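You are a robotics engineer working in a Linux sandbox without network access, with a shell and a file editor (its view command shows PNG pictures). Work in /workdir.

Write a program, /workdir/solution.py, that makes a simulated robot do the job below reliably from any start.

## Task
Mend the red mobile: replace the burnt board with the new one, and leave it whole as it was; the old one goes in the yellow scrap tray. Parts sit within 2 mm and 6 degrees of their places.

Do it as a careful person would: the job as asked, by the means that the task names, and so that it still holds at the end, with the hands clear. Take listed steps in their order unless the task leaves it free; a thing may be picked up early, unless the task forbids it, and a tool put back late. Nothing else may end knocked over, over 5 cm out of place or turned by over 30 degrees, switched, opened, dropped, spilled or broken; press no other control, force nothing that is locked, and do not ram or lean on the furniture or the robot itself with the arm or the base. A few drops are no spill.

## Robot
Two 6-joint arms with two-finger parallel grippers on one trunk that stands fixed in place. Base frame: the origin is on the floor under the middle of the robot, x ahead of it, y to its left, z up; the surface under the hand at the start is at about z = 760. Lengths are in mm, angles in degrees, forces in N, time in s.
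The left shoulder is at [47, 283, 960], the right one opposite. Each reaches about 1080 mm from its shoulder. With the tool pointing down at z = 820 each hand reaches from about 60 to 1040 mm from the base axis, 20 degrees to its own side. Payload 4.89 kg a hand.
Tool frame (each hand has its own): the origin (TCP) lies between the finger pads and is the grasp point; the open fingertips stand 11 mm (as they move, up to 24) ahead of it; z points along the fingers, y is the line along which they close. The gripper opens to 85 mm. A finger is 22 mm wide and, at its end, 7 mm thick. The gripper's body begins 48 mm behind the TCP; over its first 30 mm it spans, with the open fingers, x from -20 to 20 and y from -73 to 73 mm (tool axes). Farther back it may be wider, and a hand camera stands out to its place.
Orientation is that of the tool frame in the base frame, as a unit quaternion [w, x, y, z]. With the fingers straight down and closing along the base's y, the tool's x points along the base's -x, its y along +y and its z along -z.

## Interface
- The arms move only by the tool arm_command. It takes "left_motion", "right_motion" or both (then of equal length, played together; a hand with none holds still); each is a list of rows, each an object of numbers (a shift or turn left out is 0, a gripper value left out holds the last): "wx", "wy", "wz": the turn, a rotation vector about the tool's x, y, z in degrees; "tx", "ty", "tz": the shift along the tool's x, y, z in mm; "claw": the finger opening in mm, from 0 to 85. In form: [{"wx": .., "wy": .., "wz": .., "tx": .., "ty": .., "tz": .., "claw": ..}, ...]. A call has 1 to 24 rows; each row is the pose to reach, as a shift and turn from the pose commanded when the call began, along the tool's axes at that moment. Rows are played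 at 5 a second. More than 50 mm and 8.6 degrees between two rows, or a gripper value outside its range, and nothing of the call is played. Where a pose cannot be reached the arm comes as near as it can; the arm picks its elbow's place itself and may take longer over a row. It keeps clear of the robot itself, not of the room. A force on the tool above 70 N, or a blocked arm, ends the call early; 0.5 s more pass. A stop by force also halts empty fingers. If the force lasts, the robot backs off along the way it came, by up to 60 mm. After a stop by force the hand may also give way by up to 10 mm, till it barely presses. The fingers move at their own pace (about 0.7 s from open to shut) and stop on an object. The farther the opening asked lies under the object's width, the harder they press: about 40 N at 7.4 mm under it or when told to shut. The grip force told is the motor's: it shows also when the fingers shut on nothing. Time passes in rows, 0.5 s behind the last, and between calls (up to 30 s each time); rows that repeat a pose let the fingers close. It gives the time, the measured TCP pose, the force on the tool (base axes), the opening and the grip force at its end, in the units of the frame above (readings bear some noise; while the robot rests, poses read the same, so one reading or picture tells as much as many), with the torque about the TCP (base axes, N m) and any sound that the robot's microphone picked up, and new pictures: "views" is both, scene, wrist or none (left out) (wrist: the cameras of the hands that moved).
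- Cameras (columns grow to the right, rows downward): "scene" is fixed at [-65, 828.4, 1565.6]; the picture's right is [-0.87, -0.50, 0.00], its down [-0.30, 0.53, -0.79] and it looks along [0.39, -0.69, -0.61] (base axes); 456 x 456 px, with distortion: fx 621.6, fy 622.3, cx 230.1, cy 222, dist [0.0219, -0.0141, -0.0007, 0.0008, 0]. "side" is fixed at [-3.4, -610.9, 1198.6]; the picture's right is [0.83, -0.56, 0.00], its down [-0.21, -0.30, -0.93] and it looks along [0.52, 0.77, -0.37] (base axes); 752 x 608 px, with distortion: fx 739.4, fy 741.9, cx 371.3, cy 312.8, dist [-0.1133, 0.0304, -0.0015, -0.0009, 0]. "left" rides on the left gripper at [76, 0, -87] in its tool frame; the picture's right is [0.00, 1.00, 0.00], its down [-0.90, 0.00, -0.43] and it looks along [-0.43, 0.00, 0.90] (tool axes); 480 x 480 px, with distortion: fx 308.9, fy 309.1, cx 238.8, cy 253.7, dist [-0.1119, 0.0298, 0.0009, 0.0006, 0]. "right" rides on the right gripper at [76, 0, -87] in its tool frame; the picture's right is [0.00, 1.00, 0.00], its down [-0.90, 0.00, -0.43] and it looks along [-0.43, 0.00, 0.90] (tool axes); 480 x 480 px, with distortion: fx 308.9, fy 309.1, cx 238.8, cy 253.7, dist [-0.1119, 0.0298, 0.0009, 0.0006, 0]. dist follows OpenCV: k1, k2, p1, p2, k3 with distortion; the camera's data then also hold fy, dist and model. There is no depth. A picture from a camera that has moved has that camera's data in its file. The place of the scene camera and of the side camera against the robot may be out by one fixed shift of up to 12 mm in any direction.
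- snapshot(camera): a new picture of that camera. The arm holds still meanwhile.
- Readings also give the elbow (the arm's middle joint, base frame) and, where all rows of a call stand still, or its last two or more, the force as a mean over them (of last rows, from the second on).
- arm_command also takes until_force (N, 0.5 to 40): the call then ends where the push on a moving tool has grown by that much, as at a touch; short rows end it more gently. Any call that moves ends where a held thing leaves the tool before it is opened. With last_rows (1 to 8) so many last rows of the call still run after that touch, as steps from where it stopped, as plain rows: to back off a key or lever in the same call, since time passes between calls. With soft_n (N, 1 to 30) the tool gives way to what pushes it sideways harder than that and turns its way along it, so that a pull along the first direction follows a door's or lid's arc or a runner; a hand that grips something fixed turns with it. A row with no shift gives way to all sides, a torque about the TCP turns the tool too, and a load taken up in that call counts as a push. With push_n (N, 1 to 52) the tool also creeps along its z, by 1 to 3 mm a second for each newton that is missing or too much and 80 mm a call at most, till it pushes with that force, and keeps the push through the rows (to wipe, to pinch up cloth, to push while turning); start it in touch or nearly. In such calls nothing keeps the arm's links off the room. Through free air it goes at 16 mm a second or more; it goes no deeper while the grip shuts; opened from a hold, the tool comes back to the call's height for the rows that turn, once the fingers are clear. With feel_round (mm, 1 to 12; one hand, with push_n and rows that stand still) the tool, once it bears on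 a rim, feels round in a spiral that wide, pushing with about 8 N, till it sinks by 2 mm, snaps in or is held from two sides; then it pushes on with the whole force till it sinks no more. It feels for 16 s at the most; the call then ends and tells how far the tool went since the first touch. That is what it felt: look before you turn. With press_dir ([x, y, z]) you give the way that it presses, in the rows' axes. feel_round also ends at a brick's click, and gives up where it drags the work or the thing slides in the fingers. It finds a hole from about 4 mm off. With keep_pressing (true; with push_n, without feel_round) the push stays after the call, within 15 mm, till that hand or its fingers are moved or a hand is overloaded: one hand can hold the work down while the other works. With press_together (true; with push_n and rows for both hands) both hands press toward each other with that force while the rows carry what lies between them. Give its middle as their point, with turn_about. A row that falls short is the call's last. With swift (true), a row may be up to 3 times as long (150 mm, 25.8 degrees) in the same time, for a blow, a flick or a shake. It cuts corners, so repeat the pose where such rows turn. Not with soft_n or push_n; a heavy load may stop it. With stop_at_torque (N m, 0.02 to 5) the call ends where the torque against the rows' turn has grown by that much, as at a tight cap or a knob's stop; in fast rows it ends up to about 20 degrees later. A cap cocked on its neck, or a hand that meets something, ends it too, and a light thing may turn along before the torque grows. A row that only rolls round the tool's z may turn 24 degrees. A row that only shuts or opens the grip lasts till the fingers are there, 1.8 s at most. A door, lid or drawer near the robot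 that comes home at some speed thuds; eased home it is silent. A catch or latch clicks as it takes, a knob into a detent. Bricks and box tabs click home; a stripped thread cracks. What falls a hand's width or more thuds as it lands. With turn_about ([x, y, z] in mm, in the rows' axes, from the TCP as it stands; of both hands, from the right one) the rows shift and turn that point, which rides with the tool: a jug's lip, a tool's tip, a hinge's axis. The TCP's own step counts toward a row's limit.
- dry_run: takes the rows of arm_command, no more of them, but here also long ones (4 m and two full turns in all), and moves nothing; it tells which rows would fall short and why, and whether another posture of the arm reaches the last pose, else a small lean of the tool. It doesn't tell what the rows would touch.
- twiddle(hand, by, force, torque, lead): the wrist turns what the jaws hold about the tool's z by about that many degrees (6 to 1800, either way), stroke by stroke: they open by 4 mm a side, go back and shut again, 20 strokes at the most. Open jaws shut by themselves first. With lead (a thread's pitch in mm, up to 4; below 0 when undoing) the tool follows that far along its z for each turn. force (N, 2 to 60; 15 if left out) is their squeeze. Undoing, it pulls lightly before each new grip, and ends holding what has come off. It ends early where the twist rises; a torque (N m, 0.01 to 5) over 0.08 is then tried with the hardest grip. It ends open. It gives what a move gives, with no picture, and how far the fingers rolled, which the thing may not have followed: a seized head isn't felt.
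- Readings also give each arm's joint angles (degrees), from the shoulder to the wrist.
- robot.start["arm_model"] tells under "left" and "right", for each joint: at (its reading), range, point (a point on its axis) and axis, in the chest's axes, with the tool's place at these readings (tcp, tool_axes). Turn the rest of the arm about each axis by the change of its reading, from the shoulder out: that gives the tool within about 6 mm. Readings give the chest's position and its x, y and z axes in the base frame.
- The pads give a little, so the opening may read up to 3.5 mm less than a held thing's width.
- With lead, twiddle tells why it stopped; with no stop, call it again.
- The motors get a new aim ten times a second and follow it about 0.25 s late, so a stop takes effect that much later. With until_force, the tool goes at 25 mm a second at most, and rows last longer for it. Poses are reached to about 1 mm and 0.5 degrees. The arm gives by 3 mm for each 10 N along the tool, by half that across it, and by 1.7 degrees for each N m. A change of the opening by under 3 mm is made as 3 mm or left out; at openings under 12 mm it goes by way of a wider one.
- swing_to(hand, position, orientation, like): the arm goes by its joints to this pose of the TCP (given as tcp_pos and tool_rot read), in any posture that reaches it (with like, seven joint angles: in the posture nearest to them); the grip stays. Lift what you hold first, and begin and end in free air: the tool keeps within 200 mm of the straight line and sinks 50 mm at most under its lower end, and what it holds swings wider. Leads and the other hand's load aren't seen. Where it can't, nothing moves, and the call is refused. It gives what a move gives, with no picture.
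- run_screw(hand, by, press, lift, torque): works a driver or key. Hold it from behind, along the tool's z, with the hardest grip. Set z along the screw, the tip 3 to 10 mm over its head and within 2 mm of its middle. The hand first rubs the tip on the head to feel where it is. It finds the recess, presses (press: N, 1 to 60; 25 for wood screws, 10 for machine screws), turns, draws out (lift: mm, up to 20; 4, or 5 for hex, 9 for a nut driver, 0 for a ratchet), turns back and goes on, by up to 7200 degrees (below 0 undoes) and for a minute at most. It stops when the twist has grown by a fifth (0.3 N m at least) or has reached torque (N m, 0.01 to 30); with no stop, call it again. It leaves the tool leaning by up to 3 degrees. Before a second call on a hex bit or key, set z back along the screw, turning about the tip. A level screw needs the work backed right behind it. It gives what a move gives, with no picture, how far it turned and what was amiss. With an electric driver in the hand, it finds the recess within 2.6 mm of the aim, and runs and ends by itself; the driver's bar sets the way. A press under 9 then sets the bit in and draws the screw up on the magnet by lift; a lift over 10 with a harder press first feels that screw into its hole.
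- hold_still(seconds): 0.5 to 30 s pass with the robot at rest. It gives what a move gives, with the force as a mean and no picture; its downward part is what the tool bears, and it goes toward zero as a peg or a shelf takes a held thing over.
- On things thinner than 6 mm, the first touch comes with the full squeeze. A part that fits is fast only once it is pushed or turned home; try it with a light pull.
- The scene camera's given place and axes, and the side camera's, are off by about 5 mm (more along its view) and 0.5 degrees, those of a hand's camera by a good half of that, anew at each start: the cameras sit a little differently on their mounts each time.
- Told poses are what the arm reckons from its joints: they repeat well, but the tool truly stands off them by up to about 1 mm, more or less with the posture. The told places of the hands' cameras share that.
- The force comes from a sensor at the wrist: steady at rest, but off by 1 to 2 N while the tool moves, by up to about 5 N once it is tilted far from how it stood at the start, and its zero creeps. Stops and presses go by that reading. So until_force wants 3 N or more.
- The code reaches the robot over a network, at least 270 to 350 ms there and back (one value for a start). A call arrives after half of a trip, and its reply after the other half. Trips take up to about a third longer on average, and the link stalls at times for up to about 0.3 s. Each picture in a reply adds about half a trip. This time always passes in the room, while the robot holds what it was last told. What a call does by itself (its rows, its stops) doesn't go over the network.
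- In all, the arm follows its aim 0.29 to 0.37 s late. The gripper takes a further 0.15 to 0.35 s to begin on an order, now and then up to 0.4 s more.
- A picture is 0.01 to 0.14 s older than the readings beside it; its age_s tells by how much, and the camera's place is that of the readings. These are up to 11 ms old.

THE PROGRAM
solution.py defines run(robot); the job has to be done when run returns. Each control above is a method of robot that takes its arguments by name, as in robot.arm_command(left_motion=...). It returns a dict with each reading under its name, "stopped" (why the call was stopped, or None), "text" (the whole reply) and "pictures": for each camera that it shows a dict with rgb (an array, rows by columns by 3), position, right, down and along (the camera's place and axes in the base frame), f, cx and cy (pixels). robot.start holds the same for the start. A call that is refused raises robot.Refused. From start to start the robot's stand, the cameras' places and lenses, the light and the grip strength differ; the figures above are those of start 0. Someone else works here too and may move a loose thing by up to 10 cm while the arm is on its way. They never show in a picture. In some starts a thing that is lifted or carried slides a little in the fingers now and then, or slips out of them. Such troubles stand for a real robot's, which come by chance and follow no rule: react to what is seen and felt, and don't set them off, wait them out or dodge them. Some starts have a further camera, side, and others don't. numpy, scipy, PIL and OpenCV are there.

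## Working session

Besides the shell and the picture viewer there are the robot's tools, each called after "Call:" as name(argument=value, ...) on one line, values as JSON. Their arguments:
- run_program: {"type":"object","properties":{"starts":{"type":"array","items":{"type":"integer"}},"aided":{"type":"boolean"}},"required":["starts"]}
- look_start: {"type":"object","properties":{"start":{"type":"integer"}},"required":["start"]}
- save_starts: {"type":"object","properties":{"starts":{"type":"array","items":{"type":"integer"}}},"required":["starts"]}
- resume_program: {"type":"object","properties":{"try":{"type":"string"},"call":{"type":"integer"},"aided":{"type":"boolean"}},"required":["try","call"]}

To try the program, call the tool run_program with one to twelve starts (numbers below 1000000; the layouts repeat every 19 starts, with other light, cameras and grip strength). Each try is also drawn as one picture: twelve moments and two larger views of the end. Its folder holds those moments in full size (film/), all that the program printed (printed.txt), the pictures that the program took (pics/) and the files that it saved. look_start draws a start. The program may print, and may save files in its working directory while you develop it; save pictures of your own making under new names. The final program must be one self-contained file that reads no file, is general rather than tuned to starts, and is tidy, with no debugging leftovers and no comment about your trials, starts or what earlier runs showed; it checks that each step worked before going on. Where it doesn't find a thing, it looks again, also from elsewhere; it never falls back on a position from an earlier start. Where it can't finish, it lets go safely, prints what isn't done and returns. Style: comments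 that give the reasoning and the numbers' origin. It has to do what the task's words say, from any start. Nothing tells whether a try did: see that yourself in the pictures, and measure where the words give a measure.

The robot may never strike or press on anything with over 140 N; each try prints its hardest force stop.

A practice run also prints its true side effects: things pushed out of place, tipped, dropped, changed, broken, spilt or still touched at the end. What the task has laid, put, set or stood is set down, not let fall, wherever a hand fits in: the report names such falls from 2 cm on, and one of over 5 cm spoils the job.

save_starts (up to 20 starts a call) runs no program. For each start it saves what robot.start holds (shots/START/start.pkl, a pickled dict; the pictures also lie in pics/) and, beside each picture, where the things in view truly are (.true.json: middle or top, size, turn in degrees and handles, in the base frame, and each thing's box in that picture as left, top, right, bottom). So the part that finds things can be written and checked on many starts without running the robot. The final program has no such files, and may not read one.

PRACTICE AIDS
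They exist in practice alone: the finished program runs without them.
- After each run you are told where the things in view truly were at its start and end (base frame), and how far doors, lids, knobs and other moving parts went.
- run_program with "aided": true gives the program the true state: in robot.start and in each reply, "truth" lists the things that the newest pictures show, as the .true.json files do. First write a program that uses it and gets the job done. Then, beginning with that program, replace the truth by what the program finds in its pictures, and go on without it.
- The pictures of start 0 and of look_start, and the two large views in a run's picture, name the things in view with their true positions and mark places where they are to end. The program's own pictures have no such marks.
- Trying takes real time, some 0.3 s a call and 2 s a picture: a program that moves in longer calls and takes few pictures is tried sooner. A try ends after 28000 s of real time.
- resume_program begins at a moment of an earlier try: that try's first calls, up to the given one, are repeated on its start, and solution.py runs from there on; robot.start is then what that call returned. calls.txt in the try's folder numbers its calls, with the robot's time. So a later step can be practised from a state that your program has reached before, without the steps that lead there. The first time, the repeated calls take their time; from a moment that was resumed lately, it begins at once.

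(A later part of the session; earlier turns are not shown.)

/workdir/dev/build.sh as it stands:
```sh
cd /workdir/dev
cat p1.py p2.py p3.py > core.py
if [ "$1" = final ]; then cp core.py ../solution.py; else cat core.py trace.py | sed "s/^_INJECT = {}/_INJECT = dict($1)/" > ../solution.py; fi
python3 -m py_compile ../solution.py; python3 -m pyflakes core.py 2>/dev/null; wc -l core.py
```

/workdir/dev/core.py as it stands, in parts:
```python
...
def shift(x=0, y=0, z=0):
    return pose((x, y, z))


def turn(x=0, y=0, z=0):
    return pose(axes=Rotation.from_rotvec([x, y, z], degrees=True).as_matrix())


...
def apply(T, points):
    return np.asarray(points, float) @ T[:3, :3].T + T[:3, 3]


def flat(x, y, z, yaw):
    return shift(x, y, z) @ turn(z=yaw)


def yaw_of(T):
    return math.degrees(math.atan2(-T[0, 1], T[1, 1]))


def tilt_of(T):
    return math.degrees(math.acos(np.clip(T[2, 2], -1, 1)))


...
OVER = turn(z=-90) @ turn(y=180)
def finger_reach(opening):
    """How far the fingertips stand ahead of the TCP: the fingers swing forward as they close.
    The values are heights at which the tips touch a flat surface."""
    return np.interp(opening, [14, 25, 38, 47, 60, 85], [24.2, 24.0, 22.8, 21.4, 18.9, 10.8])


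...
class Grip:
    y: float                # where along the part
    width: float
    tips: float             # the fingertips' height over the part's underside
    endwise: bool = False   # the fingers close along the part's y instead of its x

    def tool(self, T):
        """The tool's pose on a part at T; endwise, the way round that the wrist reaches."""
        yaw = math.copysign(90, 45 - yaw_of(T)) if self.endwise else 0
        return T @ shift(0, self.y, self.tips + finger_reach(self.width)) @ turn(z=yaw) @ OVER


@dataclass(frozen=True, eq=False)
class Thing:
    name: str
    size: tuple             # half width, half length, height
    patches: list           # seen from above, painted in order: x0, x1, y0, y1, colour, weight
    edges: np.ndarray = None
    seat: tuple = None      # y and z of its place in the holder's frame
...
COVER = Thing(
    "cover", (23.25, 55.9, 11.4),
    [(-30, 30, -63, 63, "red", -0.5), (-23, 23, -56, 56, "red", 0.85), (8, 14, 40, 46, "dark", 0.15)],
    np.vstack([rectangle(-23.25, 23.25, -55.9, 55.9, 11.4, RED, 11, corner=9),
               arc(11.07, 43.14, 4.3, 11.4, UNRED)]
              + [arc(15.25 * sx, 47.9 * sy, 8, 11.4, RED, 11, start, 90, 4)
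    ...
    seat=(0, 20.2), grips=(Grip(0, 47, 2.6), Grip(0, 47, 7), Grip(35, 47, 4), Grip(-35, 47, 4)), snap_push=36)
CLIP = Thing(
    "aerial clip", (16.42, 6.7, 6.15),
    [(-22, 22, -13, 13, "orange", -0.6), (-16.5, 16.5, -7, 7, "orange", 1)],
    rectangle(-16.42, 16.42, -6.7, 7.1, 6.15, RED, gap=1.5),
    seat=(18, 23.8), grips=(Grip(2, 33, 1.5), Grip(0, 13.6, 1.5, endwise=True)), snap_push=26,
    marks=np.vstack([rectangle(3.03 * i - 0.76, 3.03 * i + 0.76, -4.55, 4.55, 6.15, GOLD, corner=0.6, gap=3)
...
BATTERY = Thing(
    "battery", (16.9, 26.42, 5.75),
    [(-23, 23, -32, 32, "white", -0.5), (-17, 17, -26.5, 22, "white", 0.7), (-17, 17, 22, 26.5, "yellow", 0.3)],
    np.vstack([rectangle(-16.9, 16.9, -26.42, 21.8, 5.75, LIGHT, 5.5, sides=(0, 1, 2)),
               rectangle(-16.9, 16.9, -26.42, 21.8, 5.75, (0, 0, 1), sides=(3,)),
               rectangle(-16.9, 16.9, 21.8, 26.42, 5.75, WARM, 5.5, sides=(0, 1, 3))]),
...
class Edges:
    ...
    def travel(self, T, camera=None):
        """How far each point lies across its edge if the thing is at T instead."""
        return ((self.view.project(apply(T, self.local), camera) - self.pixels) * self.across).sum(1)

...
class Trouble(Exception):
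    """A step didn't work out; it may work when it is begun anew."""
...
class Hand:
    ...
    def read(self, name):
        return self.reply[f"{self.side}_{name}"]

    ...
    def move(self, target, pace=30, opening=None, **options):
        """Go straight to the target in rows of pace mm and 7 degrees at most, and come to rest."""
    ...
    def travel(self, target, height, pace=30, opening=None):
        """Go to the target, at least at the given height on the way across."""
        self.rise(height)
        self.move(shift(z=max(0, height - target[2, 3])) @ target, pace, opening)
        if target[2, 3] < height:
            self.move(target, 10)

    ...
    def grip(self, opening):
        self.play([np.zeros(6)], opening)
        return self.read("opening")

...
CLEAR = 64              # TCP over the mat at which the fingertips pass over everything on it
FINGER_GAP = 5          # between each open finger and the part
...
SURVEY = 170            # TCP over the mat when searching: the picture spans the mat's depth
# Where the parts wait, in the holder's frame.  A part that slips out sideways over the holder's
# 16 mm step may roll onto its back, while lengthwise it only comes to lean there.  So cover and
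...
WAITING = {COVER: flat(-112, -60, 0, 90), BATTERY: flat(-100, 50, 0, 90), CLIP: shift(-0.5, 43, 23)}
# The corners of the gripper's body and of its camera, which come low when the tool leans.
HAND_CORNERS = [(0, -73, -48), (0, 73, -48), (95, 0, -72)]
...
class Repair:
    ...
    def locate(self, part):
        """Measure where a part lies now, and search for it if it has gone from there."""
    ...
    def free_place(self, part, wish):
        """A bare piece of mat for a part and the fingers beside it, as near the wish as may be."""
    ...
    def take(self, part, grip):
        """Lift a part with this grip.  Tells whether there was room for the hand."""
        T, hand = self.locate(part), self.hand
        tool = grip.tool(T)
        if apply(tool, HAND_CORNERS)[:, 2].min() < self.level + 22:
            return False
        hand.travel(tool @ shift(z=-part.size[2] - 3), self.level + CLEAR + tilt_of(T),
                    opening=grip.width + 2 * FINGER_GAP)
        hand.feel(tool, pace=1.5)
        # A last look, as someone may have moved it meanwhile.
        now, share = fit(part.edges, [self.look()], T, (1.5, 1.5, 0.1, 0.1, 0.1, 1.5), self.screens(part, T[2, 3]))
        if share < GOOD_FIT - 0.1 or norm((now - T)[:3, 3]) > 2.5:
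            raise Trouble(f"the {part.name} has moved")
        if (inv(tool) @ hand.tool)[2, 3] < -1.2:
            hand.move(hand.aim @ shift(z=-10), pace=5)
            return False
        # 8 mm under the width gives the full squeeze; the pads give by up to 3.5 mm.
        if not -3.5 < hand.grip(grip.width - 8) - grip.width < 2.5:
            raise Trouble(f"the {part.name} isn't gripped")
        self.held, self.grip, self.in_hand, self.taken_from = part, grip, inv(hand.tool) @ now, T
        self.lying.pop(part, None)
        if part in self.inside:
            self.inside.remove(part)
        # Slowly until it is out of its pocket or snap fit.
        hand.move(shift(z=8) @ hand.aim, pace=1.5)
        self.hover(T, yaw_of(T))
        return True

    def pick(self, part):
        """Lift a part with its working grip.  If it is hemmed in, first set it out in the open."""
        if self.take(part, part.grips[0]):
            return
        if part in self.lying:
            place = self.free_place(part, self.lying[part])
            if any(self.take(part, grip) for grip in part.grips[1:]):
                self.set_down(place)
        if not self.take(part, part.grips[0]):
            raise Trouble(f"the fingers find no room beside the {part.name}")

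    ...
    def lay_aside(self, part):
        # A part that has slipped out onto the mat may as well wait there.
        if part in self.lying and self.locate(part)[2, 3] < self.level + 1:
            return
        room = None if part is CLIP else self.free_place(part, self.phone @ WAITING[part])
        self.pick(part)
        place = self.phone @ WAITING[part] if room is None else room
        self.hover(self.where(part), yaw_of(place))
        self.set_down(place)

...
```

```bash
cd /workdir; cat dev/trace.py; cat dev/drops.sh; sh dev/drops.sh 029 | grep -i clip; ls; ls tries 2>/dev/null | tail -20
```

```text
# ==== development harness (not part of the final program)
_INJECT = {}
import pickle, functools, time as _time, traceback
np.set_printoptions(suppress=True, precision=2, linewidth=200)
_S = dict(n=0, calls=0, known={}, depth=0, t=0, log=open('trace.txt', 'w'))
_TN = {'cover': 'battery cover', 'aerial clip': 'aerial clip', 'battery': 'small battery', 'burnt board': 'burnt board', 'new board': 'new board', 'scrap tray': 'scrap tray', 'mobile': 'keypad shell'}
def _say(*a):
    print('%3d %5.1f' % (_S['calls'], _S['t']), '  ' * _S['depth'], *a, file=_S['log'], flush=True)
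def _fmt(a):
    if isinstance(a, Thing): return a.name
    if isinstance(a, np.ndarray) and a.shape == (4, 4): return '[%.1f %.1f %.1f y%.1f t%.1f]' % (*a[:3, 3], yaw_of(a), tilt_of(a))
    if isinstance(a, View): return 'v%d' % a.n
    if isinstance(a, (list, tuple)): return '(' + ' '.join(_fmt(x) for x in a) + ')'
    if isinstance(a, (float, np.floating)): return '%.2f' % a
    return str(a)
def _wrap(cls, name, enter=True):
    f = getattr(cls, name)
    @functools.wraps(f)
    def g(self, *a, **k):
        if enter: _say('>', name, _fmt(a)); _S['depth'] += 1
        try:
            r = f(self, *a, **k)
        except Trouble as e:
            if enter: _S['depth'] -= 1
            if not getattr(e, 'told', 0): _say('TROUBLE', name, e); e.told = 1
            raise
        if enter: _S['depth'] -= 1
        if r is not None or not enter: _say('<', name, '' if enter else _fmt(a), '=', _fmt(r))
        return r
    setattr(cls, name, g)
for _n in dir(Repair):
    if _n in ('search', 'locate', 'free_place', 'calibrate', 'probe', 'pick', 'take', 'set_down', 'let_go', 'is_seated', 'is_in_tray', 'lay_aside', 'scrap', 'put_in', 'snap', 'view_phone', 'drag', 'turn_over', 'nudge', 'tidy', 'free_up'): _wrap(Repair, _n)
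    if _n in ('spot', 'measure'): _wrap(Repair, _n, False)
_init = Repair.__init__
def _init2(self, robot):
    _init(self, robot); _S['R'] = self
Repair.__init__ = _init2
_cal = Repair.calibrate
def _calibrate(self):
    _cal(self); _say('mount', steps(self.mount), 'level %.2f' % self.level, 'phone', _fmt(self.phone), 'gain', self.gain)
Repair.calibrate = _calibrate
_fit = fit
def fit(edges, views, guess, spread, screens=()):
    T, share = _fit(edges, views, guess, spread, screens)
    _say('   fit n%d' % len(edges), _fmt(views), 'q %.2f' % share, steps(inv(guess) @ T), '->', _fmt(T))
    return T, share
_look = Repair.look
def _look2(self):
    v = _look(self); _S['n'] += 1; v.n = _S['n']
    pickle.dump(dict(pic=_S['pic'], tool=self.hand.tool, opening=self.hand.read('opening'), mount=self.mount, gain=self.gain, known=dict(_S['known']), level=self.level, phone=self.phone), open('v%03d.pkl' % v.n, 'wb'))
    return v
Repair.look = _look2
class _Robot:
    def __init__(s, r): s.r = r; s.start = r.start; s.Refused = r.Refused; s.note(r.start)
    def note(s, r):
        for t in r.get('truth') or []:
            if t['name'] in _TN.values() and 'centre' in t:
                o = _S['known'].get(t['name'])
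                if o is None or any(o[k] != t[k] for k in ('centre', 'yaw', 'tilt')):
                    _say('      TRUTH', t['name'], t['centre'], t['yaw'] + 90, t['tilt'], t['foot_top_z'])
                _S['known'][t['name']] = t
    def snapshot(s, **k):
        r = s.r.snapshot(**k); _S['calls'] += 1; _S['pic'] = r['pictures'][k['camera']]; s.note(r); return r
    def arm_command(s, **k):
        R = _S.get('R'); rows = k.get('left_motion')
        if 'drop' in _INJECT and R and R.held and len(k) == 1 and rows and np.hypot(rows[-1]['tx'], rows[-1]['ty']) > 15:
            key = (R.held.name, NEW_BOARD in R.inside)
            if key not in _S['dropped'] and _S['rng'].random() < _INJECT['drop']:
                f = _S['rng'].uniform(0.05, 0.8)
                if NEW_BOARD in R.inside or R.held is NEW_BOARD: f = 1 - f
                n = len(rows); part = [{a: b * f * min(1, (i + 1) / n) for a, b in rows[-1].items()} for i in range(n)]
                r = s.r.arm_command(left_motion=part)
                w = R.grip.width
                s.r.arm_command(left_motion=[dict(claw=w + 6.)]); r = dict(s.r.arm_command(left_motion=[dict(claw=w - 8.)])); _S['calls'] += 3
                _say('INJECT drop', R.held.name, '%.2f' % f, r['left_tcp_pos'], r['left_opening'])
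                _S['dropped'].add(key)
                r['stopped'] = 'the held thing left the tool'
                return r
            _S['dropped'].add(key)
        r = s.r.arm_command(**k); _S['calls'] += 1; _S['t'] = r['time_s']
        rows = k.get('left_motion')
        if rows and (len(k) > 1 or r['stopped'] or 'heard' in r or (len(rows) == 1)):
            _say('      .', {a: round(float(b), 1) for a, b in k.items() if a != 'left_motion'}, r['left_tcp_pos'], 'F', r['left_force'], 'op', r['left_opening'], 'g', r['left_gripper_force'], (r['stopped'] or '')[:70], r.get('heard', ''))
        return r
_run = run
def run(robot):
    _S['rng'] = np.random.default_rng(int(np.asarray(robot.start['pictures']['left']['rgb']).sum()) + _INJECT.get('seed', 0)); _S['dropped'] = set()
    try: _run(_Robot(robot))
    except Exception: print(traceback.format_exc()[-1200:])
    print('calls', _S['calls'], 'time', _S['t'], 'pics', _S['n'])
for d in /workdir/runs/$1_start*; do echo "== $(basename $d): $(tail -2 $d/printed.txt | cut -c1-50 | tr '\n' ' ')"; awk '/INJECT/{printf "%s",$0; n=$5; k=1; next} k&&/TRUTH/&&index($0,n=="battery"?"small":n){print; k=0} /TROUBLE/&&!/left the tool/{print} /take \(.*(endwise=True|tips=[47])/{print}' $d/trace.txt | sed -E 's/  */ /g; s/\.0([], ])/\1/g; s/INJECT drop //; s/\] [0-9.]+ ?[0-9]+ [0-9.]+ TRUTH [a-z ]+/] -> /' | cut -c1-120; done
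 89 157 aerial clip 0.33 [453.6, 17.6, 827] -> [454, 18, 792] 6 19 [786, 797]
111 189.5 > take (aerial clip Grip(y=0, width=13.6, tips=1.5, endwise=True))
130 220.8 TROUBLE pick the fingers find no room beside the aerial clip
148 243.3 > take (aerial clip Grip(y=0, width=13.6, tips=1.5, endwise=True))
492 823.5 aerial clip 0.80 [455.4, 14.8, 827.7] -> [450, 5, 794] 2 10 [788, 800]
533 882.1 TROUBLE take the aerial clip isn't gripped
 87 156.1 aerial clip 0.14 [405.2, 65.2, 826.9] -> [405, 62, 793] -2 0 [790, 796]
399 674.1 aerial clip 0.61 [405.2, 71.2, 827.6] -> [405, 68, 792] 4 21 [786, 798]
 88 158.7 aerial clip 0.50 [504.9, -27, 826.9] -> [505, -30, 791] 1 17 [786, 796]
107 191 TROUBLE take the aerial clip isn't gripped
122 213.3 TROUBLE take the aerial clip isn't gripped
138 237.5 TROUBLE take the aerial clip isn't gripped
408 686.3 aerial clip 0.45 [506, -26.2, 826.6] -> [507, -28, 793] 0 17 [786, 800]
== 029_start116: Not done: take off the aerial clip, take off the b calls 265 time 478.7 pics 92 
 89 167.9 aerial clip 0.75 [455.2, -19.9, 827.8] -> [453, -27, 794] 0 71 [786, 801]
113 216.6 TROUBLE locate the aerial clip can't be measured
143 277 TROUBLE locate the aerial clip can't be measured
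172 329.5 TROUBLE take the aerial clip has moved
190 355.8 > take (aerial clip Grip(y=0, width=13.6, tips=1.5, endwise=True))
209 389.1 TROUBLE pick the fingers find no room beside the aerial clip
228 414.3 > take (aerial clip Grip(y=0, width=13.6, tips=1.5, endwise=True))
236 428.9 TROUBLE take the aerial clip has moved
254 457.1 > take (aerial clip Grip(y=0, width=13.6, tips=1.5, endwise=True))
262 471.3 TROUBLE take the aerial clip has moved
== 029_start117: Not done: take off the aerial clip, take off the b calls 172 time 283.3 pics 50 
 89 159 aerial clip 0.33 [404.7, 17.9, 826.9] -> [405, 17, 792] 1 26 [786, 798]
108 188.1 TROUBLE take the aerial clip isn't gripped
123 210 TROUBLE take the aerial clip isn't gripped
138 231.4 TROUBLE take the aerial clip isn't gripped
169 275.9 TROUBLE take the aerial clip isn't gripped
 89 162.2 aerial clip 0.15 [453.5, 13.9, 827.7] -> [453, 12, 795] 0 8 [789, 800]
344 585.9 aerial clip 0.56 [454.1, 20.7, 827] -> [454, 20, 791] 4 18 [786, 797]
__pycache__
dev
m_scene.png
pics
runs
shots
solution.py
start0
z.png
z2.png
```

```bash
cd /workdir/dev; cp p1.py p1_v2.py; cp p2.py p2_v2.py; cp p3.py p3_v2.py
python3 - <<'EOF'
import re
p1=open('p1.py').read()
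old=p1[p1.index('    endwise: bool = False   # the fingers close'):p1.index('@dataclass(frozen=True, eq=False)\nclass Thing')]
new='''    endwise: bool = False   # the fingers close along the part's y instead of its x
    upright: bool = False   # the hand leans no more than it must to lay the pads on the part
    lean: float = 90        # the most that the part may lean

    def tool(self, T):
        """The tool's pose on a part at T; endwise, the way round that the wrist reaches."""
        yaw = math.copysign(90, 45 - yaw_of(T)) if self.endwise else 0
        base = T @ shift(y=self.y) @ turn(z=yaw)
        if self.upright:
            base = base @ turn(x=-math.degrees(math.atan2(base[2, 1], base[2, 2])))
        return base @ shift(z=self.tips + finger_reach(self.width)) @ OVER


'''
p1=p1.replace(old,new)
p1=p1.replace('''CLIP = Thing(
    "aerial clip"''','''# The fingers are wider than the clip: leaning with it, they would dig a corner in beside it.
CLIP_GRIPS = Grip(2, 33, 1.5, lean=9), Grip(0, 33, 1.5, upright=True), Grip(0, 13.6, 1.5, True, upright=True)
CLIP = Thing(
    "aerial clip"''')
p1=p1.replace("grips=(Grip(2, 33, 1.5), Grip(0, 13.6, 1.5, endwise=True)), snap_push=26","grips=CLIP_GRIPS, snap_push=26")
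open('p1.py','w').write(p1)

p3=open('p3.py').read()
old=p3[p3.index('# Where the parts wait'):p3.index('# The corners of the gripper')]
new='''# Where the parts wait, in the holder's frame; none is carried over another.  A part that slips
# out sideways over the holder's 16 mm step may roll onto its back, while lengthwise it only
# comes to lean there, so each is turned to cross that step lengthwise.
WAITING = {COVER: flat(-112, -85, 0, 90), BATTERY: flat(-100, -10, 0, 90), CLIP: flat(-90, 45, 0, 0)}
'''
p3=p3.replace(old,new)
p3=p3.replace('''        room = None if part is CLIP else self.free_place(part, self.phone @ WAITING[part])
        self.pick(part)
        place = self.phone @ WAITING[part] if room is None else room
''','''        place = self.free_place(part, self.phone @ WAITING[part])
        self.pick(part)
''')
p3=p3.replace('''        """Lift a part with this grip.  Tells whether there was room for the hand."""
        T, hand = self.locate(part), self.hand
        tool = grip.tool(T)
        if apply(tool, HAND_CORNERS)[:, 2].min() < self.level + 22:
            return False
        hand.travel(tool @ shift(z=-part.size[2] - 3), self.level + CLEAR + tilt_of(T),
                    opening=grip.width + 2 * FINGER_GAP)
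''','''        """Lift a part with this grip.  Tells whether the fingers could get hold of it."""
        T, hand = self.locate(part), self.hand
        tool, wide = grip.tool(T), grip.width + 2 * FINGER_GAP
        if tilt_of(T) > grip.lean or apply(tool, HAND_CORNERS)[:, 2].min() < self.level + 22:
            return False
        hand.travel(tool @ shift(z=-part.size[2] - 3), self.level + CLEAR + tilt_of(T), opening=wide)
''')
p3=p3.replace('''        if (inv(tool) @ hand.tool)[2, 3] < -1.2:
            hand.move(hand.aim @ shift(z=-10), pace=5)
            return False
        # 8 mm under the width gives the full squeeze; the pads give by up to 3.5 mm.
        if not -3.5 < hand.grip(grip.width - 8) - grip.width < 2.5:
            raise Trouble(f"the {part.name} isn't gripped")
''','''        # 8 mm under the width gives the full squeeze; the pads give by up to 3.5 mm.
        stopped_short = (inv(tool) @ hand.tool)[2, 3] < -1.2
        if stopped_short or not -3.5 < hand.grip(grip.width - 8) - grip.width < 2.5:
            hand.grip(wide)
            hand.move(hand.aim @ shift(z=-10), pace=5)
            return False
''')
p3=p3.replace('''If it is hemmed in, first set it out in the open."""''','''If that won't do, first set it out in the open."""''')
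p3=p3.replace('''f"the fingers find no room beside the {part.name}"''','''f"the fingers get no hold of the {part.name}"''')
open('p3.py','w').write(p3)
EOF
sh build.sh drop=1
cd /workdir/dev; python3 - <<'EOF'
from core import *
np.set_printoptions(suppress=True,precision=2)
for T in (flat(0,0,0,10)@turn(x=20), flat(0,0,0,10)@turn(y=30), flat(0,0,0,10)@turn(x=15,y=15)):
    for g in CLIP.grips:
        t=g.tool(T); print(g.endwise,g.upright, t[:3,3], 'z',t[:3,2],'y in part',(inv(T)@t)[:3,1])
EOF
```

```text
968 core.py
False False [ 1.14 -6.49 23.95] z [-0.06  0.34 -0.94] y in part [1. 0. 0.]
False True [-0.   -0.   24.76] z [ 0. -0. -1.] y in part [ 1.  0. -0.]
True True [ 1.53 -8.66 24.15] z [-0.06  0.34 -0.94] y in part [ 0.  1. -0.]
False False [11.85  4.12 21.44] z [-0.49 -0.09 -0.87] y in part [ 1.  0. -0.]
False True [12.19  2.15 21.44] z [-0.49 -0.09 -0.87] y in part [ 1.  0. -0.]
True True [-0.   0.  25.7] z [ 0. -0. -1.] y in part [ 0.  1. -0.]
False False [ 7.07 -3.22 23.6 ] z [-0.3   0.21 -0.93] y in part [1. 0. 0.]
False True [ 6.2   1.32 23.94] z [-0.25 -0.05 -0.97] y in part [ 1.  0. -0.]
True True [ 0.91 -6.51 24.84] z [-0.04  0.25 -0.97] y in part [ 0.  1. -0.]
```

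Call:
run_program(starts=[121,122,123,124,125,126,127,128], aided=true)

```text
start 121: the program ran to its end; ended at 983 s after 609 calls; force stops 0; side effects: none; picture: runs/030_start121/film.png
truly, at the start (base frame, mm): new board middle [465.0, 115.0, 777.0], turned -90.0 degrees; keypad shell middle [455.0, -60.0, 787.0], turned -90.0 degrees; battery cover middle [455.0, -60.0, 792.0], turned -90.0 degrees; yellow scrap tray top [445.0, -265.0, 770.0], turned -90.0 degrees; suction cup middle [650.0, 240.0, 781.0], turned 90.0 degrees; leaflet middle [645.0, -20.0, 893.0], turned -90.0 degrees; precision screwdriver middle [786.0, -277.0, 770.0], turned 61.0 degrees; cleaning brush middle [812.0, -317.0, 772.0], turned 63.0 degrees; screwdriver swivel cap middle [816.0, -225.0, 770.0], turned to -0.0 degrees (shut 0.0, open 360.0); sim card middle [780.0, -455.0, 762.0], turned 92.0 degrees; scrap tray middle [445.0, -265.0, 775.0], turned -90.0 degrees; phone holder middle [455.0, -67.0, 775.0], turned -90.0 degrees; sim card middle [780.0, -476.0, 762.0], turned -177.0 degrees; volume key middle [763.0, -507.0, 763.0], turned 67.0 degrees; sim tray middle [787.0, -498.0, 765.0], turned 95.0 degrees; repair mat middle [875.0, -375.0, 762.0], turned 90.0 degrees
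truly, at the end (base frame, mm): new board middle [455.0, -72.0, 790.0], turned -90.0 degrees; small battery middle [455.0, -80.0, 791.0], turned -90.0 degrees; keypad shell middle [455.0, -60.0, 787.0], turned -90.0 degrees; aerial clip middle [434.0, 30.0, 769.0], turned 83.0 degrees; battery cover middle [343.0, -19.0, 772.0], turned 0.0 degrees; burnt board middle [444.0, -267.0, 774.0], turned -90.0 degrees; yellow scrap tray top [445.0, -265.0, 770.0], turned -90.0 degrees; phone holder middle [455.0, -67.0, 775.0], turned -90.0 degrees; job board middle [405.0, -60.0, 766.0], turned -90.0 degrees; leaflet middle [645.0, -20.0, 893.0], turned -90.0 degrees; scrap tray middle [445.0, -265.0, 775.0], turned -90.0 degrees; picture frame strut middle [475.0, -726.0, 798.0], turned to 0.0 degrees (shut -88.0, open 0.0); picture frame middle [553.0, -726.0, 818.0], turned 90.0 degrees
truly, parts that move: screwdriver swivel cap turns from 0 (shut) to 360 (open) degrees: -0 at the start, -0 to -0 on the way, -0 at the end; picture frame strut turns from -88 (shut) to 0 (open) degrees: 0 at the start, 0 to 0 on the way, 0 at the end
Trouble: the held thing left the tool.
Trouble: the held thing left the tool.
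Trouble: the held thing left the tool.
Trouble: the held thing left the tool.
Trouble: the held thing left the tool.
Trouble: the held thing left the tool.
Trouble: the held thing left the tool.
Trouble: the aerial clip lies askew in the fingers.
Trouble: the aerial clip lies askew in the fingers.
Trouble: the aerial clip lies askew in the fingers.
Trouble: the aerial clip lies askew in the fingers.
Trouble: the fingers get no hold of the aerial clip.
Not done: put in the aerial clip, put in the cover, see that the burnt board is still in the tray.
calls 609 time 982.8 pics 171

start 122: the program ran to its end; ended at 998 s after 647 calls; force stops 0; side effects: none; picture: runs/030_start122/film.png
truly, at the start (base frame, mm): new board middle [415.0, 165.0, 777.0], turned -90.0 degrees; keypad shell middle [405.0, -10.0, 787.0], turned -90.0 degrees; battery cover middle [405.0, -10.0, 792.0], turned -90.0 degrees; yellow scrap tray top [395.0, -215.0, 770.0], turned -90.0 degrees; leaflet middle [595.0, 30.0, 893.0], turned -90.0 degrees; cleaning brush middle [762.0, -267.0, 772.0], turned 63.0 degrees; scrap tray middle [395.0, -215.0, 775.0], turned -90.0 degrees; precision screwdriver middle [736.0, -228.0, 770.0], turned 60.0 degrees; suction cup middle [600.0, 290.0, 781.0], turned 90.0 degrees; sim card middle [730.0, -405.0, 762.0], turned 92.0 degrees; sim card middle [730.0, -426.0, 762.0], turned -177.0 degrees; volume key middle [712.0, -458.0, 763.0], turned 67.0 degrees; sim tray middle [737.0, -449.0, 765.0], turned 95.0 degrees; screwdriver swivel cap middle [766.0, -175.0, 770.0], turned to -0.0 degrees (shut 0.0, open 360.0); repair mat middle [825.0, -325.0, 762.0], turned 90.0 degrees; speaker cover middle [797.0, -450.0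, 763.0], turned 76.0 degrees
truly, at the end (base frame, mm): new board middle [417.0, -16.0, 790.0], turned -99.0 degrees; small battery middle [416.0, -25.0, 791.0], turned -99.0 degrees; keypad shell middle [419.0, -5.0, 787.0], turned -99.0 degrees; aerial clip middle [379.0, 37.0, 777.0], turned -99.0 degrees; battery cover middle [294.0, -95.0, 772.0], turned 0.0 degrees; burnt board middle [393.0, -216.0, 774.0], turned -99.0 degrees; yellow scrap tray top [395.0, -215.0, 770.0], turned -90.0 degrees; phone holder middle [418.0, -12.0, 775.0], turned -99.0 degrees; job board middle [355.0, -10.0, 766.0], turned -90.0 degrees; leaflet middle [595.0, 30.0, 893.0], turned -90.0 degrees; scrap tray middle [395.0, -215.0, 775.0], turned -90.0 degrees; picture frame strut middle [425.0, -676.0, 798.0], turned to 0.0 degrees (shut -88.0, open 0.0); picture frame middle [503.0, -676.0, 818.0], turned 90.0 degrees; suction cup middle [600.0, 290.0, 781.0], turned 90.0 degrees; inner frame middle [784.0, -108.0, 766.0], turned -1.0 degrees; back cover middle [789.0, -105.0, 761.0], turned 0.0 degrees
truly, parts that move: screwdriver swivel cap turns from 0 (shut) to 360 (open) degrees: -0 at the start, -0 to -0 on the way, -0 at the end; picture frame strut turns from -88 (shut) to 0 (open) degrees: 0 at the start, 0 to 0 on the way, 0 at the end
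Trouble: the held thing left the tool.
Trouble: the held thing left the tool.
Trouble: the aerial clip has moved.
Trouble: the held thing left the tool.
Trouble: the held thing left the tool.
Trouble: the held thing left the tool.
Trouble: the held thing left the tool.
Trouble: the held thing left the tool.
Trouble: the fingers get no hold of the aerial clip.
Trouble: the fingers get no hold of the aerial clip.
Trouble: the fingers get no hold of the aerial clip.
Trouble: the fingers get no hold of the aerial clip.
Trouble: the fingers get no hold of the aerial clip.
Not done: put in the aerial clip, put in the cover, see that the burnt board is still in the tray.
calls 647 time 998.2 pics 197

start 123: the program ran to its end; ended at 472 s after 281 calls; force stops 0; side effects: none; picture: runs/030_start123/film.png
truly, at the start (base frame, mm): new board middle [465.0, 165.0, 777.0], turned -90.0 degrees; keypad shell middle [455.0, -10.0, 787.0], turned -90.0 degrees; battery cover middle [455.0, -10.0, 792.0], turned -90.0 degrees; yellow scrap tray top [445.0, -215.0, 770.0], turned -90.0 degrees; suction cup middle [650.0, 290.0, 781.0], turned 90.0 degrees; leaflet middle [645.0, 30.0, 893.0], turned -90.0 degrees; scrap tray middle [445.0, -215.0, 775.0], turned -90.0 degrees; phone holder middle [455.0, -17.0, 775.0], turned -90.0 degrees; warming plate middle [685.0, 550.0, 794.0], turned 90.0 degrees; job board middle [405.0, -10.0, 766.0], turned -90.0 degrees; magnifying glass middle [845.0, 460.0, 769.0], turned 98.0 degrees; swollen battery middle [975.0, 299.0, 764.0], turned 98.0 degrees; precision screwdriver middle [786.0, -228.0, 770.0], turned 60.0 degrees; cleaning brush middle [812.0, -267.0, 772.0], turned 63.0 degrees; screwdriver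 swivel cap middle [816.0, -175.0, 770.0], turned to -0.0 degrees (shut 0.0, open 360.0)
truly, at the end (base frame, mm): new board middle [465.0, 165.0, 777.0], turned -90.0 degrees; small battery middle [455.0, -30.0, 791.0], turned -90.0 degrees; keypad shell middle [455.0, -10.0, 787.0], turned -90.0 degrees; aerial clip middle [399.0, 57.0, 774.0], turned -135.0 degrees; battery cover middle [343.0, 30.0, 772.0], turned 0.0 degrees; burnt board middle [455.0, -22.0, 790.0], turned -90.0 degrees; yellow scrap tray top [445.0, -215.0, 770.0], turned -90.0 degrees; phone holder middle [455.0, -18.0, 775.0], turned -90.0 degrees; job board middle [405.0, -10.0, 766.0], turned -90.0 degrees; leaflet middle [645.0, 30.0, 893.0], turned -90.0 degrees; scrap tray middle [445.0, -215.0, 775.0], turned -90.0 degrees; picture frame strut middle [475.0, -676.0, 798.0], turned to 0.0 degrees (shut -88.0, open 0.0); suction cup middle [650.0, 290.0, 781.0], turned 90.0 degrees; picture frame middle [553.0, -676.0, 818.0], turned 90.0 degrees
truly, parts that move: screwdriver swivel cap turns from 0 (shut) to 360 (open) degrees: -0 at the start, -0 to -0 on the way, -0 at the end; picture frame strut turns from -88 (shut) to 0 (open) degrees: 0 at the start, 0 to 0 on the way, 0 at the end
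Trouble: the held thing left the tool.
Trouble: the held thing left the tool.
Trouble: the aerial clip has moved.
Trouble: the aerial clip has moved.
Trouble: the aerial clip has moved.
Trouble: the aerial clip has moved.
Trouble: the aerial clip has moved.
Not done: take off the aerial clip, take off the battery, scrap the burnt board, put in the new board, put in the battery, put in the aerial clip, put in the cover, see that the burnt board is still in the tray.
calls 281 time 471.8 pics 87

start 124: the program ran to its end; ended at 488 s after 309 calls; force stops 0; side effects: none; picture: runs/030_start124/film.png
truly, at the start (base frame, mm): new board middle [515.0, 115.0, 777.0], turned -90.0 degrees; keypad shell middle [505.0, -60.0, 787.0], turned -90.0 degrees; battery cover middle [505.0, -60.0, 792.0], turned -90.0 degrees; yellow scrap tray top [495.0, -265.0, 770.0], turned -90.0 degrees; leaflet middle [695.0, -20.0, 893.0], turned -90.0 degrees; scrap tray middle [495.0, -265.0, 775.0], turned -90.0 degrees; suction cup middle [700.0, 240.0, 781.0], turned 90.0 degrees; phone holder middle [505.0, -67.0, 775.0], turned -90.0 degrees; job board middle [455.0, -60.0, 766.0], turned -90.0 degrees
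truly, at the end (base frame, mm): new board middle [515.0, 115.0, 777.0], turned -90.0 degrees; small battery middle [505.0, -79.0, 791.0], turned -90.0 degrees; keypad shell middle [505.0, -60.0, 787.0], turned -90.0 degrees; aerial clip middle [458.0, -26.0, 777.0], turned -90.0 degrees; battery cover middle [392.0, -144.0, 772.0], turned 0.0 degrees; burnt board middle [505.0, -72.0, 790.0], turned -90.0 degrees; yellow scrap tray top [495.0, -265.0, 770.0], turned -90.0 degrees; job board middle [455.0, -60.0, 766.0], turned -90.0 degrees; phone holder middle [505.0, -67.0, 775.0], turned -90.0 degrees; leaflet middle [695.0, -20.0, 893.0], turned -90.0 degrees; scrap tray middle [495.0, -265.0, 775.0], turned -90.0 degrees; picture frame strut middle [525.0, -726.0, 798.0], turned to 0.0 degrees (shut -88.0, open 0.0); suction cup middle [700.0, 240.0, 781.0], turned 90.0 degrees; picture frame middle [603.0, -726.0, 818.0], turned 90.0 degrees
truly, parts that move: picture frame strut turns from -88 (shut) to 0 (open) degrees: 0 at the start, 0 to 0 on the way, 0 at the end; screwdriver swivel cap turns from 0 (shut) to 360 (open) degrees: -0 at the start, -0 to -0 on the way, -0 at the end
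Trouble: the held thing left the tool.
Trouble: the held thing left the tool.
Trouble: the fingers get no hold of the aerial clip.
Trouble: the fingers get no hold of the aerial clip.
Trouble: the fingers get no hold of the aerial clip.
Trouble: the fingers get no hold of the aerial clip.
Trouble: the fingers get no hold of the aerial clip.
Not done: take off the aerial clip, take off the battery, scrap the burnt board, put in the new board, put in the battery, put in the aerial clip, put in the cover, see that the burnt board is still in the tray.
calls 309 time 487.4 pics 99

start 125: the program ran to its end; ended at 985 s after 555 calls; force stops 0; side effects: none; picture: runs/030_start125/film.png
truly, at the start (base frame, mm): new board middle [465.0, 115.0, 777.0], turned -90.0 degrees; keypad shell middle [455.0, -60.0, 787.0], turned -90.0 degrees; battery cover middle [455.0, -60.0, 792.0], turned -90.0 degrees; yellow scrap tray top [445.0, -265.0, 770.0], turned -90.0 degrees; leaflet middle [645.0, -20.0, 893.0], turned -90.0 degrees; suction cup middle [650.0, 240.0, 781.0], turned 90.0 degrees; phone holder middle [455.0, -67.0, 775.0], turned -90.0 degrees; cleaning brush middle [812.0, -317.0, 772.0], turned 63.0 degrees; precision screwdriver middle [786.0, -278.0, 770.0], turned 60.0 degrees; scrap tray middle [445.0, -265.0, 775.0], turned -90.0 degrees; sim card middle [780.0, -455.0, 762.0], turned 92.0 degrees; job board middle [405.0, -60.0, 766.0], turned -90.0 degrees; sim card middle [780.0, -476.0, 762.0], turned -177.0 degrees; screwdriver swivel cap middle [816.0, -225.0, 770.0], turned to -0.0 degrees (shut 0.0, open 360.0); sim tray middle [787.0, -499.0, 765.0], turned 95.0 degrees; repair mat middle [875.0, -375.0,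 762.0], turned 90.0 degrees
truly, at the end (base frame, mm): new board middle [455.0, -72.0, 790.0], turned -90.0 degrees; keypad shell middle [455.0, -60.0, 787.0], turned -90.0 degrees; battery cover middle [455.0, -60.0, 792.0], turned -90.0 degrees; burnt board middle [445.0, -268.0, 774.0], turned -91.0 degrees; yellow scrap tray top [445.0, -265.0, 770.0], turned -90.0 degrees; scrap tray middle [445.0, -265.0, 775.0], turned -90.0 degrees; phone holder middle [455.0, -68.0, 775.0], turned -90.0 degrees; job board middle [405.0, -60.0, 766.0], turned -90.0 degrees; leaflet middle [645.0, -20.0, 893.0], turned -90.0 degrees; picture frame strut middle [475.0, -726.0, 798.0], turned to 0.0 degrees (shut -88.0, open 0.0); picture frame middle [553.0, -726.0, 818.0], turned 90.0 degrees; cleaning brush middle [812.0, -317.0, 772.0], turned 63.0 degrees; inner frame middle [834.0, -158.0, 766.0], turned -1.0 degrees; sim card middle [780.0, -476.0, 762.0], turned -177.0 degrees
truly, parts that move: screwdriver swivel cap turns from 0 (shut) to 360 (open) degrees: -0 at the start, -0 to -0 on the way, -0 at the end; picture frame strut turns from -88 (shut) to 0 (open) degrees: 0 at the start, 0 to 0 on the way, 0 at the end
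Trouble: the held thing left the tool.
Trouble: the held thing left the tool.
Trouble: the held thing left the tool.
Trouble: the held thing left the tool.
Trouble: the held thing left the tool.
Trouble: the held thing left the tool.
Trouble: the held thing left the tool.
Trouble: the held thing left the tool.
The mobile is mended.
calls 555 time 984.3 pics 155

start 126: the program ran to its end; ended at 701 s after 385 calls; force stops 0; side effects: none; picture: runs/030_start126/film.png
truly, at the start (base frame, mm): new board middle [415.0, 165.0, 777.0], turned -90.0 degrees; keypad shell middle [405.0, -10.0, 787.0], turned -90.0 degrees; battery cover middle [405.0, -10.0, 792.0], turned -90.0 degrees; yellow scrap tray top [395.0, -215.0, 770.0], turned -90.0 degrees; suction cup middle [600.0, 290.0, 781.0], turned 90.0 degrees; leaflet middle [595.0, 30.0, 893.0], turned -90.0 degrees; cleaning brush middle [762.0, -267.0, 772.0], turned 63.0 degrees; precision screwdriver middle [736.0, -228.0, 770.0], turned 60.0 degrees; sim card middle [730.0, -405.0, 762.0], turned 92.0 degrees; screwdriver swivel cap middle [766.0, -175.0, 770.0], turned to -0.0 degrees (shut 0.0, open 360.0); sim card middle [730.0, -426.0, 762.0], turned -177.0 degrees; fingerprint sensor middle [761.0, -420.0, 763.0], turned 86.0 degrees; volume key middle [712.0, -458.0, 763.0], turned 67.0 degrees; sim tray middle [737.0, -449.0, 765.0], turned 95.0 degrees; repair mat middle [825.0, -325.0, 762.0], turned 90.0 degrees; pry tool middle [824.0, -210.0, 763.0], turned 54.0 degrees
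truly, at the end (base frame, mm): new board middle [405.0, -22.0, 790.0], turned -90.0 degrees; small battery middle [323.0, -43.0, 769.0], turned 0.0 degrees; keypad shell middle [405.0, -10.0, 787.0], turned -90.0 degrees; aerial clip middle [342.0, 65.0, 769.0], turned 83.0 degrees; battery cover middle [293.0, 20.0, 772.0], turned 0.0 degrees; burnt board middle [396.0, -217.0, 774.0], turned -91.0 degrees; yellow scrap tray top [395.0, -215.0, 770.0], turned -90.0 degrees; job board middle [355.0, -10.0, 766.0], turned -90.0 degrees; phone holder middle [405.0, -17.0, 775.0], turned -90.0 degrees; scrap tray middle [395.0, -215.0, 775.0], turned -90.0 degrees; leaflet middle [595.0, 30.0, 893.0], turned -90.0 degrees; picture frame strut middle [425.0, -676.0, 798.0], turned to 0.0 degrees (shut -88.0, open 0.0); picture frame middle [503.0, -676.0, 818.0], turned 90.0 degrees
truly, parts that move: screwdriver swivel cap turns from 0 (shut) to 360 (open) degrees: -0 at the start, -0 to -0 on the way, -0 at the end; picture frame strut turns from -88 (shut) to 0 (open) degrees: 0 at the start, 0 to 0 on the way, 0 at the end
Trouble: the held thing left the tool.
Trouble: the held thing left the tool.
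Trouble: the held thing left the tool.
Trouble: the held thing left the tool.
Trouble: the held thing left the tool.
Trouble: the held thing left the tool.
Trouble: the battery has moved.
Trouble: the battery has moved.
Trouble: the battery has moved.
Trouble: the battery has moved.
Trouble: the battery has moved.
Not done: put in the battery, put in the aerial clip, put in the cover, see that the burnt board is still in the tray.
calls 385 time 700.4 pics 114

start 127: the program ran to its end; ended at 1010 s after 576 calls; force stops 0; side effects: none; picture: runs/030_start127/film.png
truly, at the start (base frame, mm): new board middle [465.0, 165.0, 777.0], turned -90.0 degrees; keypad shell middle [455.0, -10.0, 787.0], turned -90.0 degrees; battery cover middle [455.0, -10.0, 792.0], turned -90.0 degrees; yellow scrap tray top [445.0, -215.0, 770.0], turned -90.0 degrees; suction cup middle [650.0, 290.0, 781.0], turned 90.0 degrees; scrap tray middle [445.0, -215.0, 775.0], turned -90.0 degrees; leaflet middle [645.0, 30.0, 893.0], turned -90.0 degrees; sim card middle [780.0, -405.0, 762.0], turned 92.0 degrees; cleaning brush middle [812.0, -267.0, 772.0], turned 63.0 degrees; sim card middle [780.0, -426.0, 762.0], turned -177.0 degrees; volume key middle [762.0, -458.0, 763.0], turned 67.0 degrees; precision screwdriver middle [786.0, -228.0, 770.0], turned 60.0 degrees; sim tray middle [787.0, -449.0, 765.0], turned 95.0 degrees; screwdriver swivel cap middle [816.0, -175.0, 770.0], turned to -0.0 degrees (shut 0.0, open 360.0); warming plate middle [685.0, 550.0, 794.0], turned 90.0 degrees; phone holder middle [455.0, -17.0, 775.0], turned -90.0 degrees
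truly, at the end (base frame, mm): new board middle [455.0, -22.0, 790.0], turned -90.0 degrees; keypad shell middle [455.0, -10.0, 787.0], turned -90.0 degrees; battery cover middle [455.0, -10.0, 792.0], turned -90.0 degrees; burnt board middle [444.0, -218.0, 774.0], turned -90.0 degrees; yellow scrap tray top [445.0, -215.0, 770.0], turned -90.0 degrees; scrap tray middle [445.0, -215.0, 775.0], turned -90.0 degrees; phone holder middle [455.0, -18.0, 775.0], turned -90.0 degrees; job board middle [405.0, -10.0, 766.0], turned -90.0 degrees; leaflet middle [645.0, 30.0, 893.0], turned -90.0 degrees; picture frame strut middle [475.0, -676.0, 798.0], turned to 0.0 degrees (shut -88.0, open 0.0); picture frame middle [553.0, -676.0, 818.0], turned 90.0 degrees; precision screwdriver middle [786.0, -228.0, 770.0], turned 60.0 degrees; screwdriver swivel cap middle [816.0, -175.0, 770.0], turned to -0.0 degrees (shut 0.0, open 360.0); cleaning brush middle [812.0, -267.0, 772.0], turned 63.0 degrees; inner frame middle [834.0, -108.0, 766.0], turned -1.0 degrees; sim card middle [780.0, -405.0, 762.0], turned 92.0 degrees
truly, parts that move: screwdriver swivel cap turns from 0 (shut) to 360 (open) degrees: -0 at the start, -0 to -0 on the way, -0 at the end; picture frame strut turns from -88 (shut) to 0 (open) degrees: 0 at the start, 0 to 0 on the way, 0 at the end
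Trouble: the held thing left the tool.
Trouble: the held thing left the tool.
Trouble: the held thing left the tool.
Trouble: the held thing left the tool.
Trouble: the held thing left the tool.
Trouble: the battery has moved.
Trouble: the held thing left the tool.
Trouble: the held thing left the tool.
Trouble: the aerial clip has moved.
Trouble: the held thing left the tool.
The mobile is mended.
calls 576 time 1009.2 pics 160

start 128: the program ran to its end; ended at 972 s after 570 calls; force stops 0; side effects: none; picture: runs/030_start128/film.png
truly, at the start (base frame, mm): new board middle [465.0, 165.0, 777.0], turned -90.0 degrees; keypad shell middle [455.0, -10.0, 787.0], turned -90.0 degrees; battery cover middle [455.0, -10.0, 792.0], turned -90.0 degrees; yellow scrap tray top [445.0, -215.0, 770.0], turned -90.0 degrees; leaflet middle [645.0, 30.0, 893.0], turned -90.0 degrees; scrap tray middle [445.0, -215.0, 775.0], turned -90.0 degrees; suction cup middle [650.0, 290.0, 781.0], turned 90.0 degrees; phone holder middle [455.0, -17.0, 775.0], turned -90.0 degrees; job board middle [405.0, -10.0, 766.0], turned -90.0 degrees; precision screwdriver middle [786.0, -228.0, 770.0], turned 60.0 degrees; cleaning brush middle [812.0, -267.0, 772.0], turned 63.0 degrees; screwdriver swivel cap middle [816.0, -175.0, 770.0], turned to -0.0 degrees (shut 0.0, open 360.0); inner frame middle [834.0, -108.0, 766.0], turned -1.0 degrees; back cover middle [839.0, -105.0, 761.0], turned 0.0 degrees; sim tray middle [787.0, -449.0, 765.0], turned 95.0 degrees; pry tool middle [874.0, -210.0, 763.0], turned 54.0 degrees
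truly, at the end (base frame, mm): new board middle [455.0, -22.0, 790.0], turned -90.0 degrees; keypad shell middle [455.0, -10.0, 787.0], turned -90.0 degrees; battery cover middle [455.0, -10.0, 792.0], turned -90.0 degrees; burnt board middle [445.0, -218.0, 774.0], turned -90.0 degrees; yellow scrap tray top [445.0, -215.0, 770.0], turned -90.0 degrees; scrap tray middle [445.0, -215.0, 775.0], turned -90.0 degrees; phone holder middle [455.0, -17.0, 775.0], turned -90.0 degrees; job board middle [405.0, -10.0, 766.0], turned -90.0 degrees; leaflet middle [645.0, 30.0, 893.0], turned -90.0 degrees; picture frame strut middle [475.0, -676.0, 798.0], turned to 0.0 degrees (shut -88.0, open 0.0); picture frame middle [553.0, -676.0, 818.0], turned 90.0 degrees; cleaning brush middle [812.0, -267.0, 772.0], turned 63.0 degrees; inner frame middle [834.0, -108.0, 766.0], turned -1.0 degrees; sim card middle [780.0, -426.0, 762.0], turned -177.0 degrees
truly, parts that move: screwdriver swivel cap turns from 0 (shut) to 360 (open) degrees: -0 at the start, -0 to -0 on the way, -0 at the end; picture frame strut turns from -88 (shut) to 0 (open) degrees: 0 at the start, 0 to 0 on the way, 0 at the end
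Trouble: the held thing left the tool.
Trouble: the held thing left the tool.
Trouble: the held thing left the tool.
Trouble: the held thing left the tool.
Trouble: the held thing left the tool.
Trouble: the held thing left the tool.
Trouble: the held thing left the tool.
Trouble: the held thing left the tool.
The mobile is mended.
calls 570 time 971.1 pics 155
```

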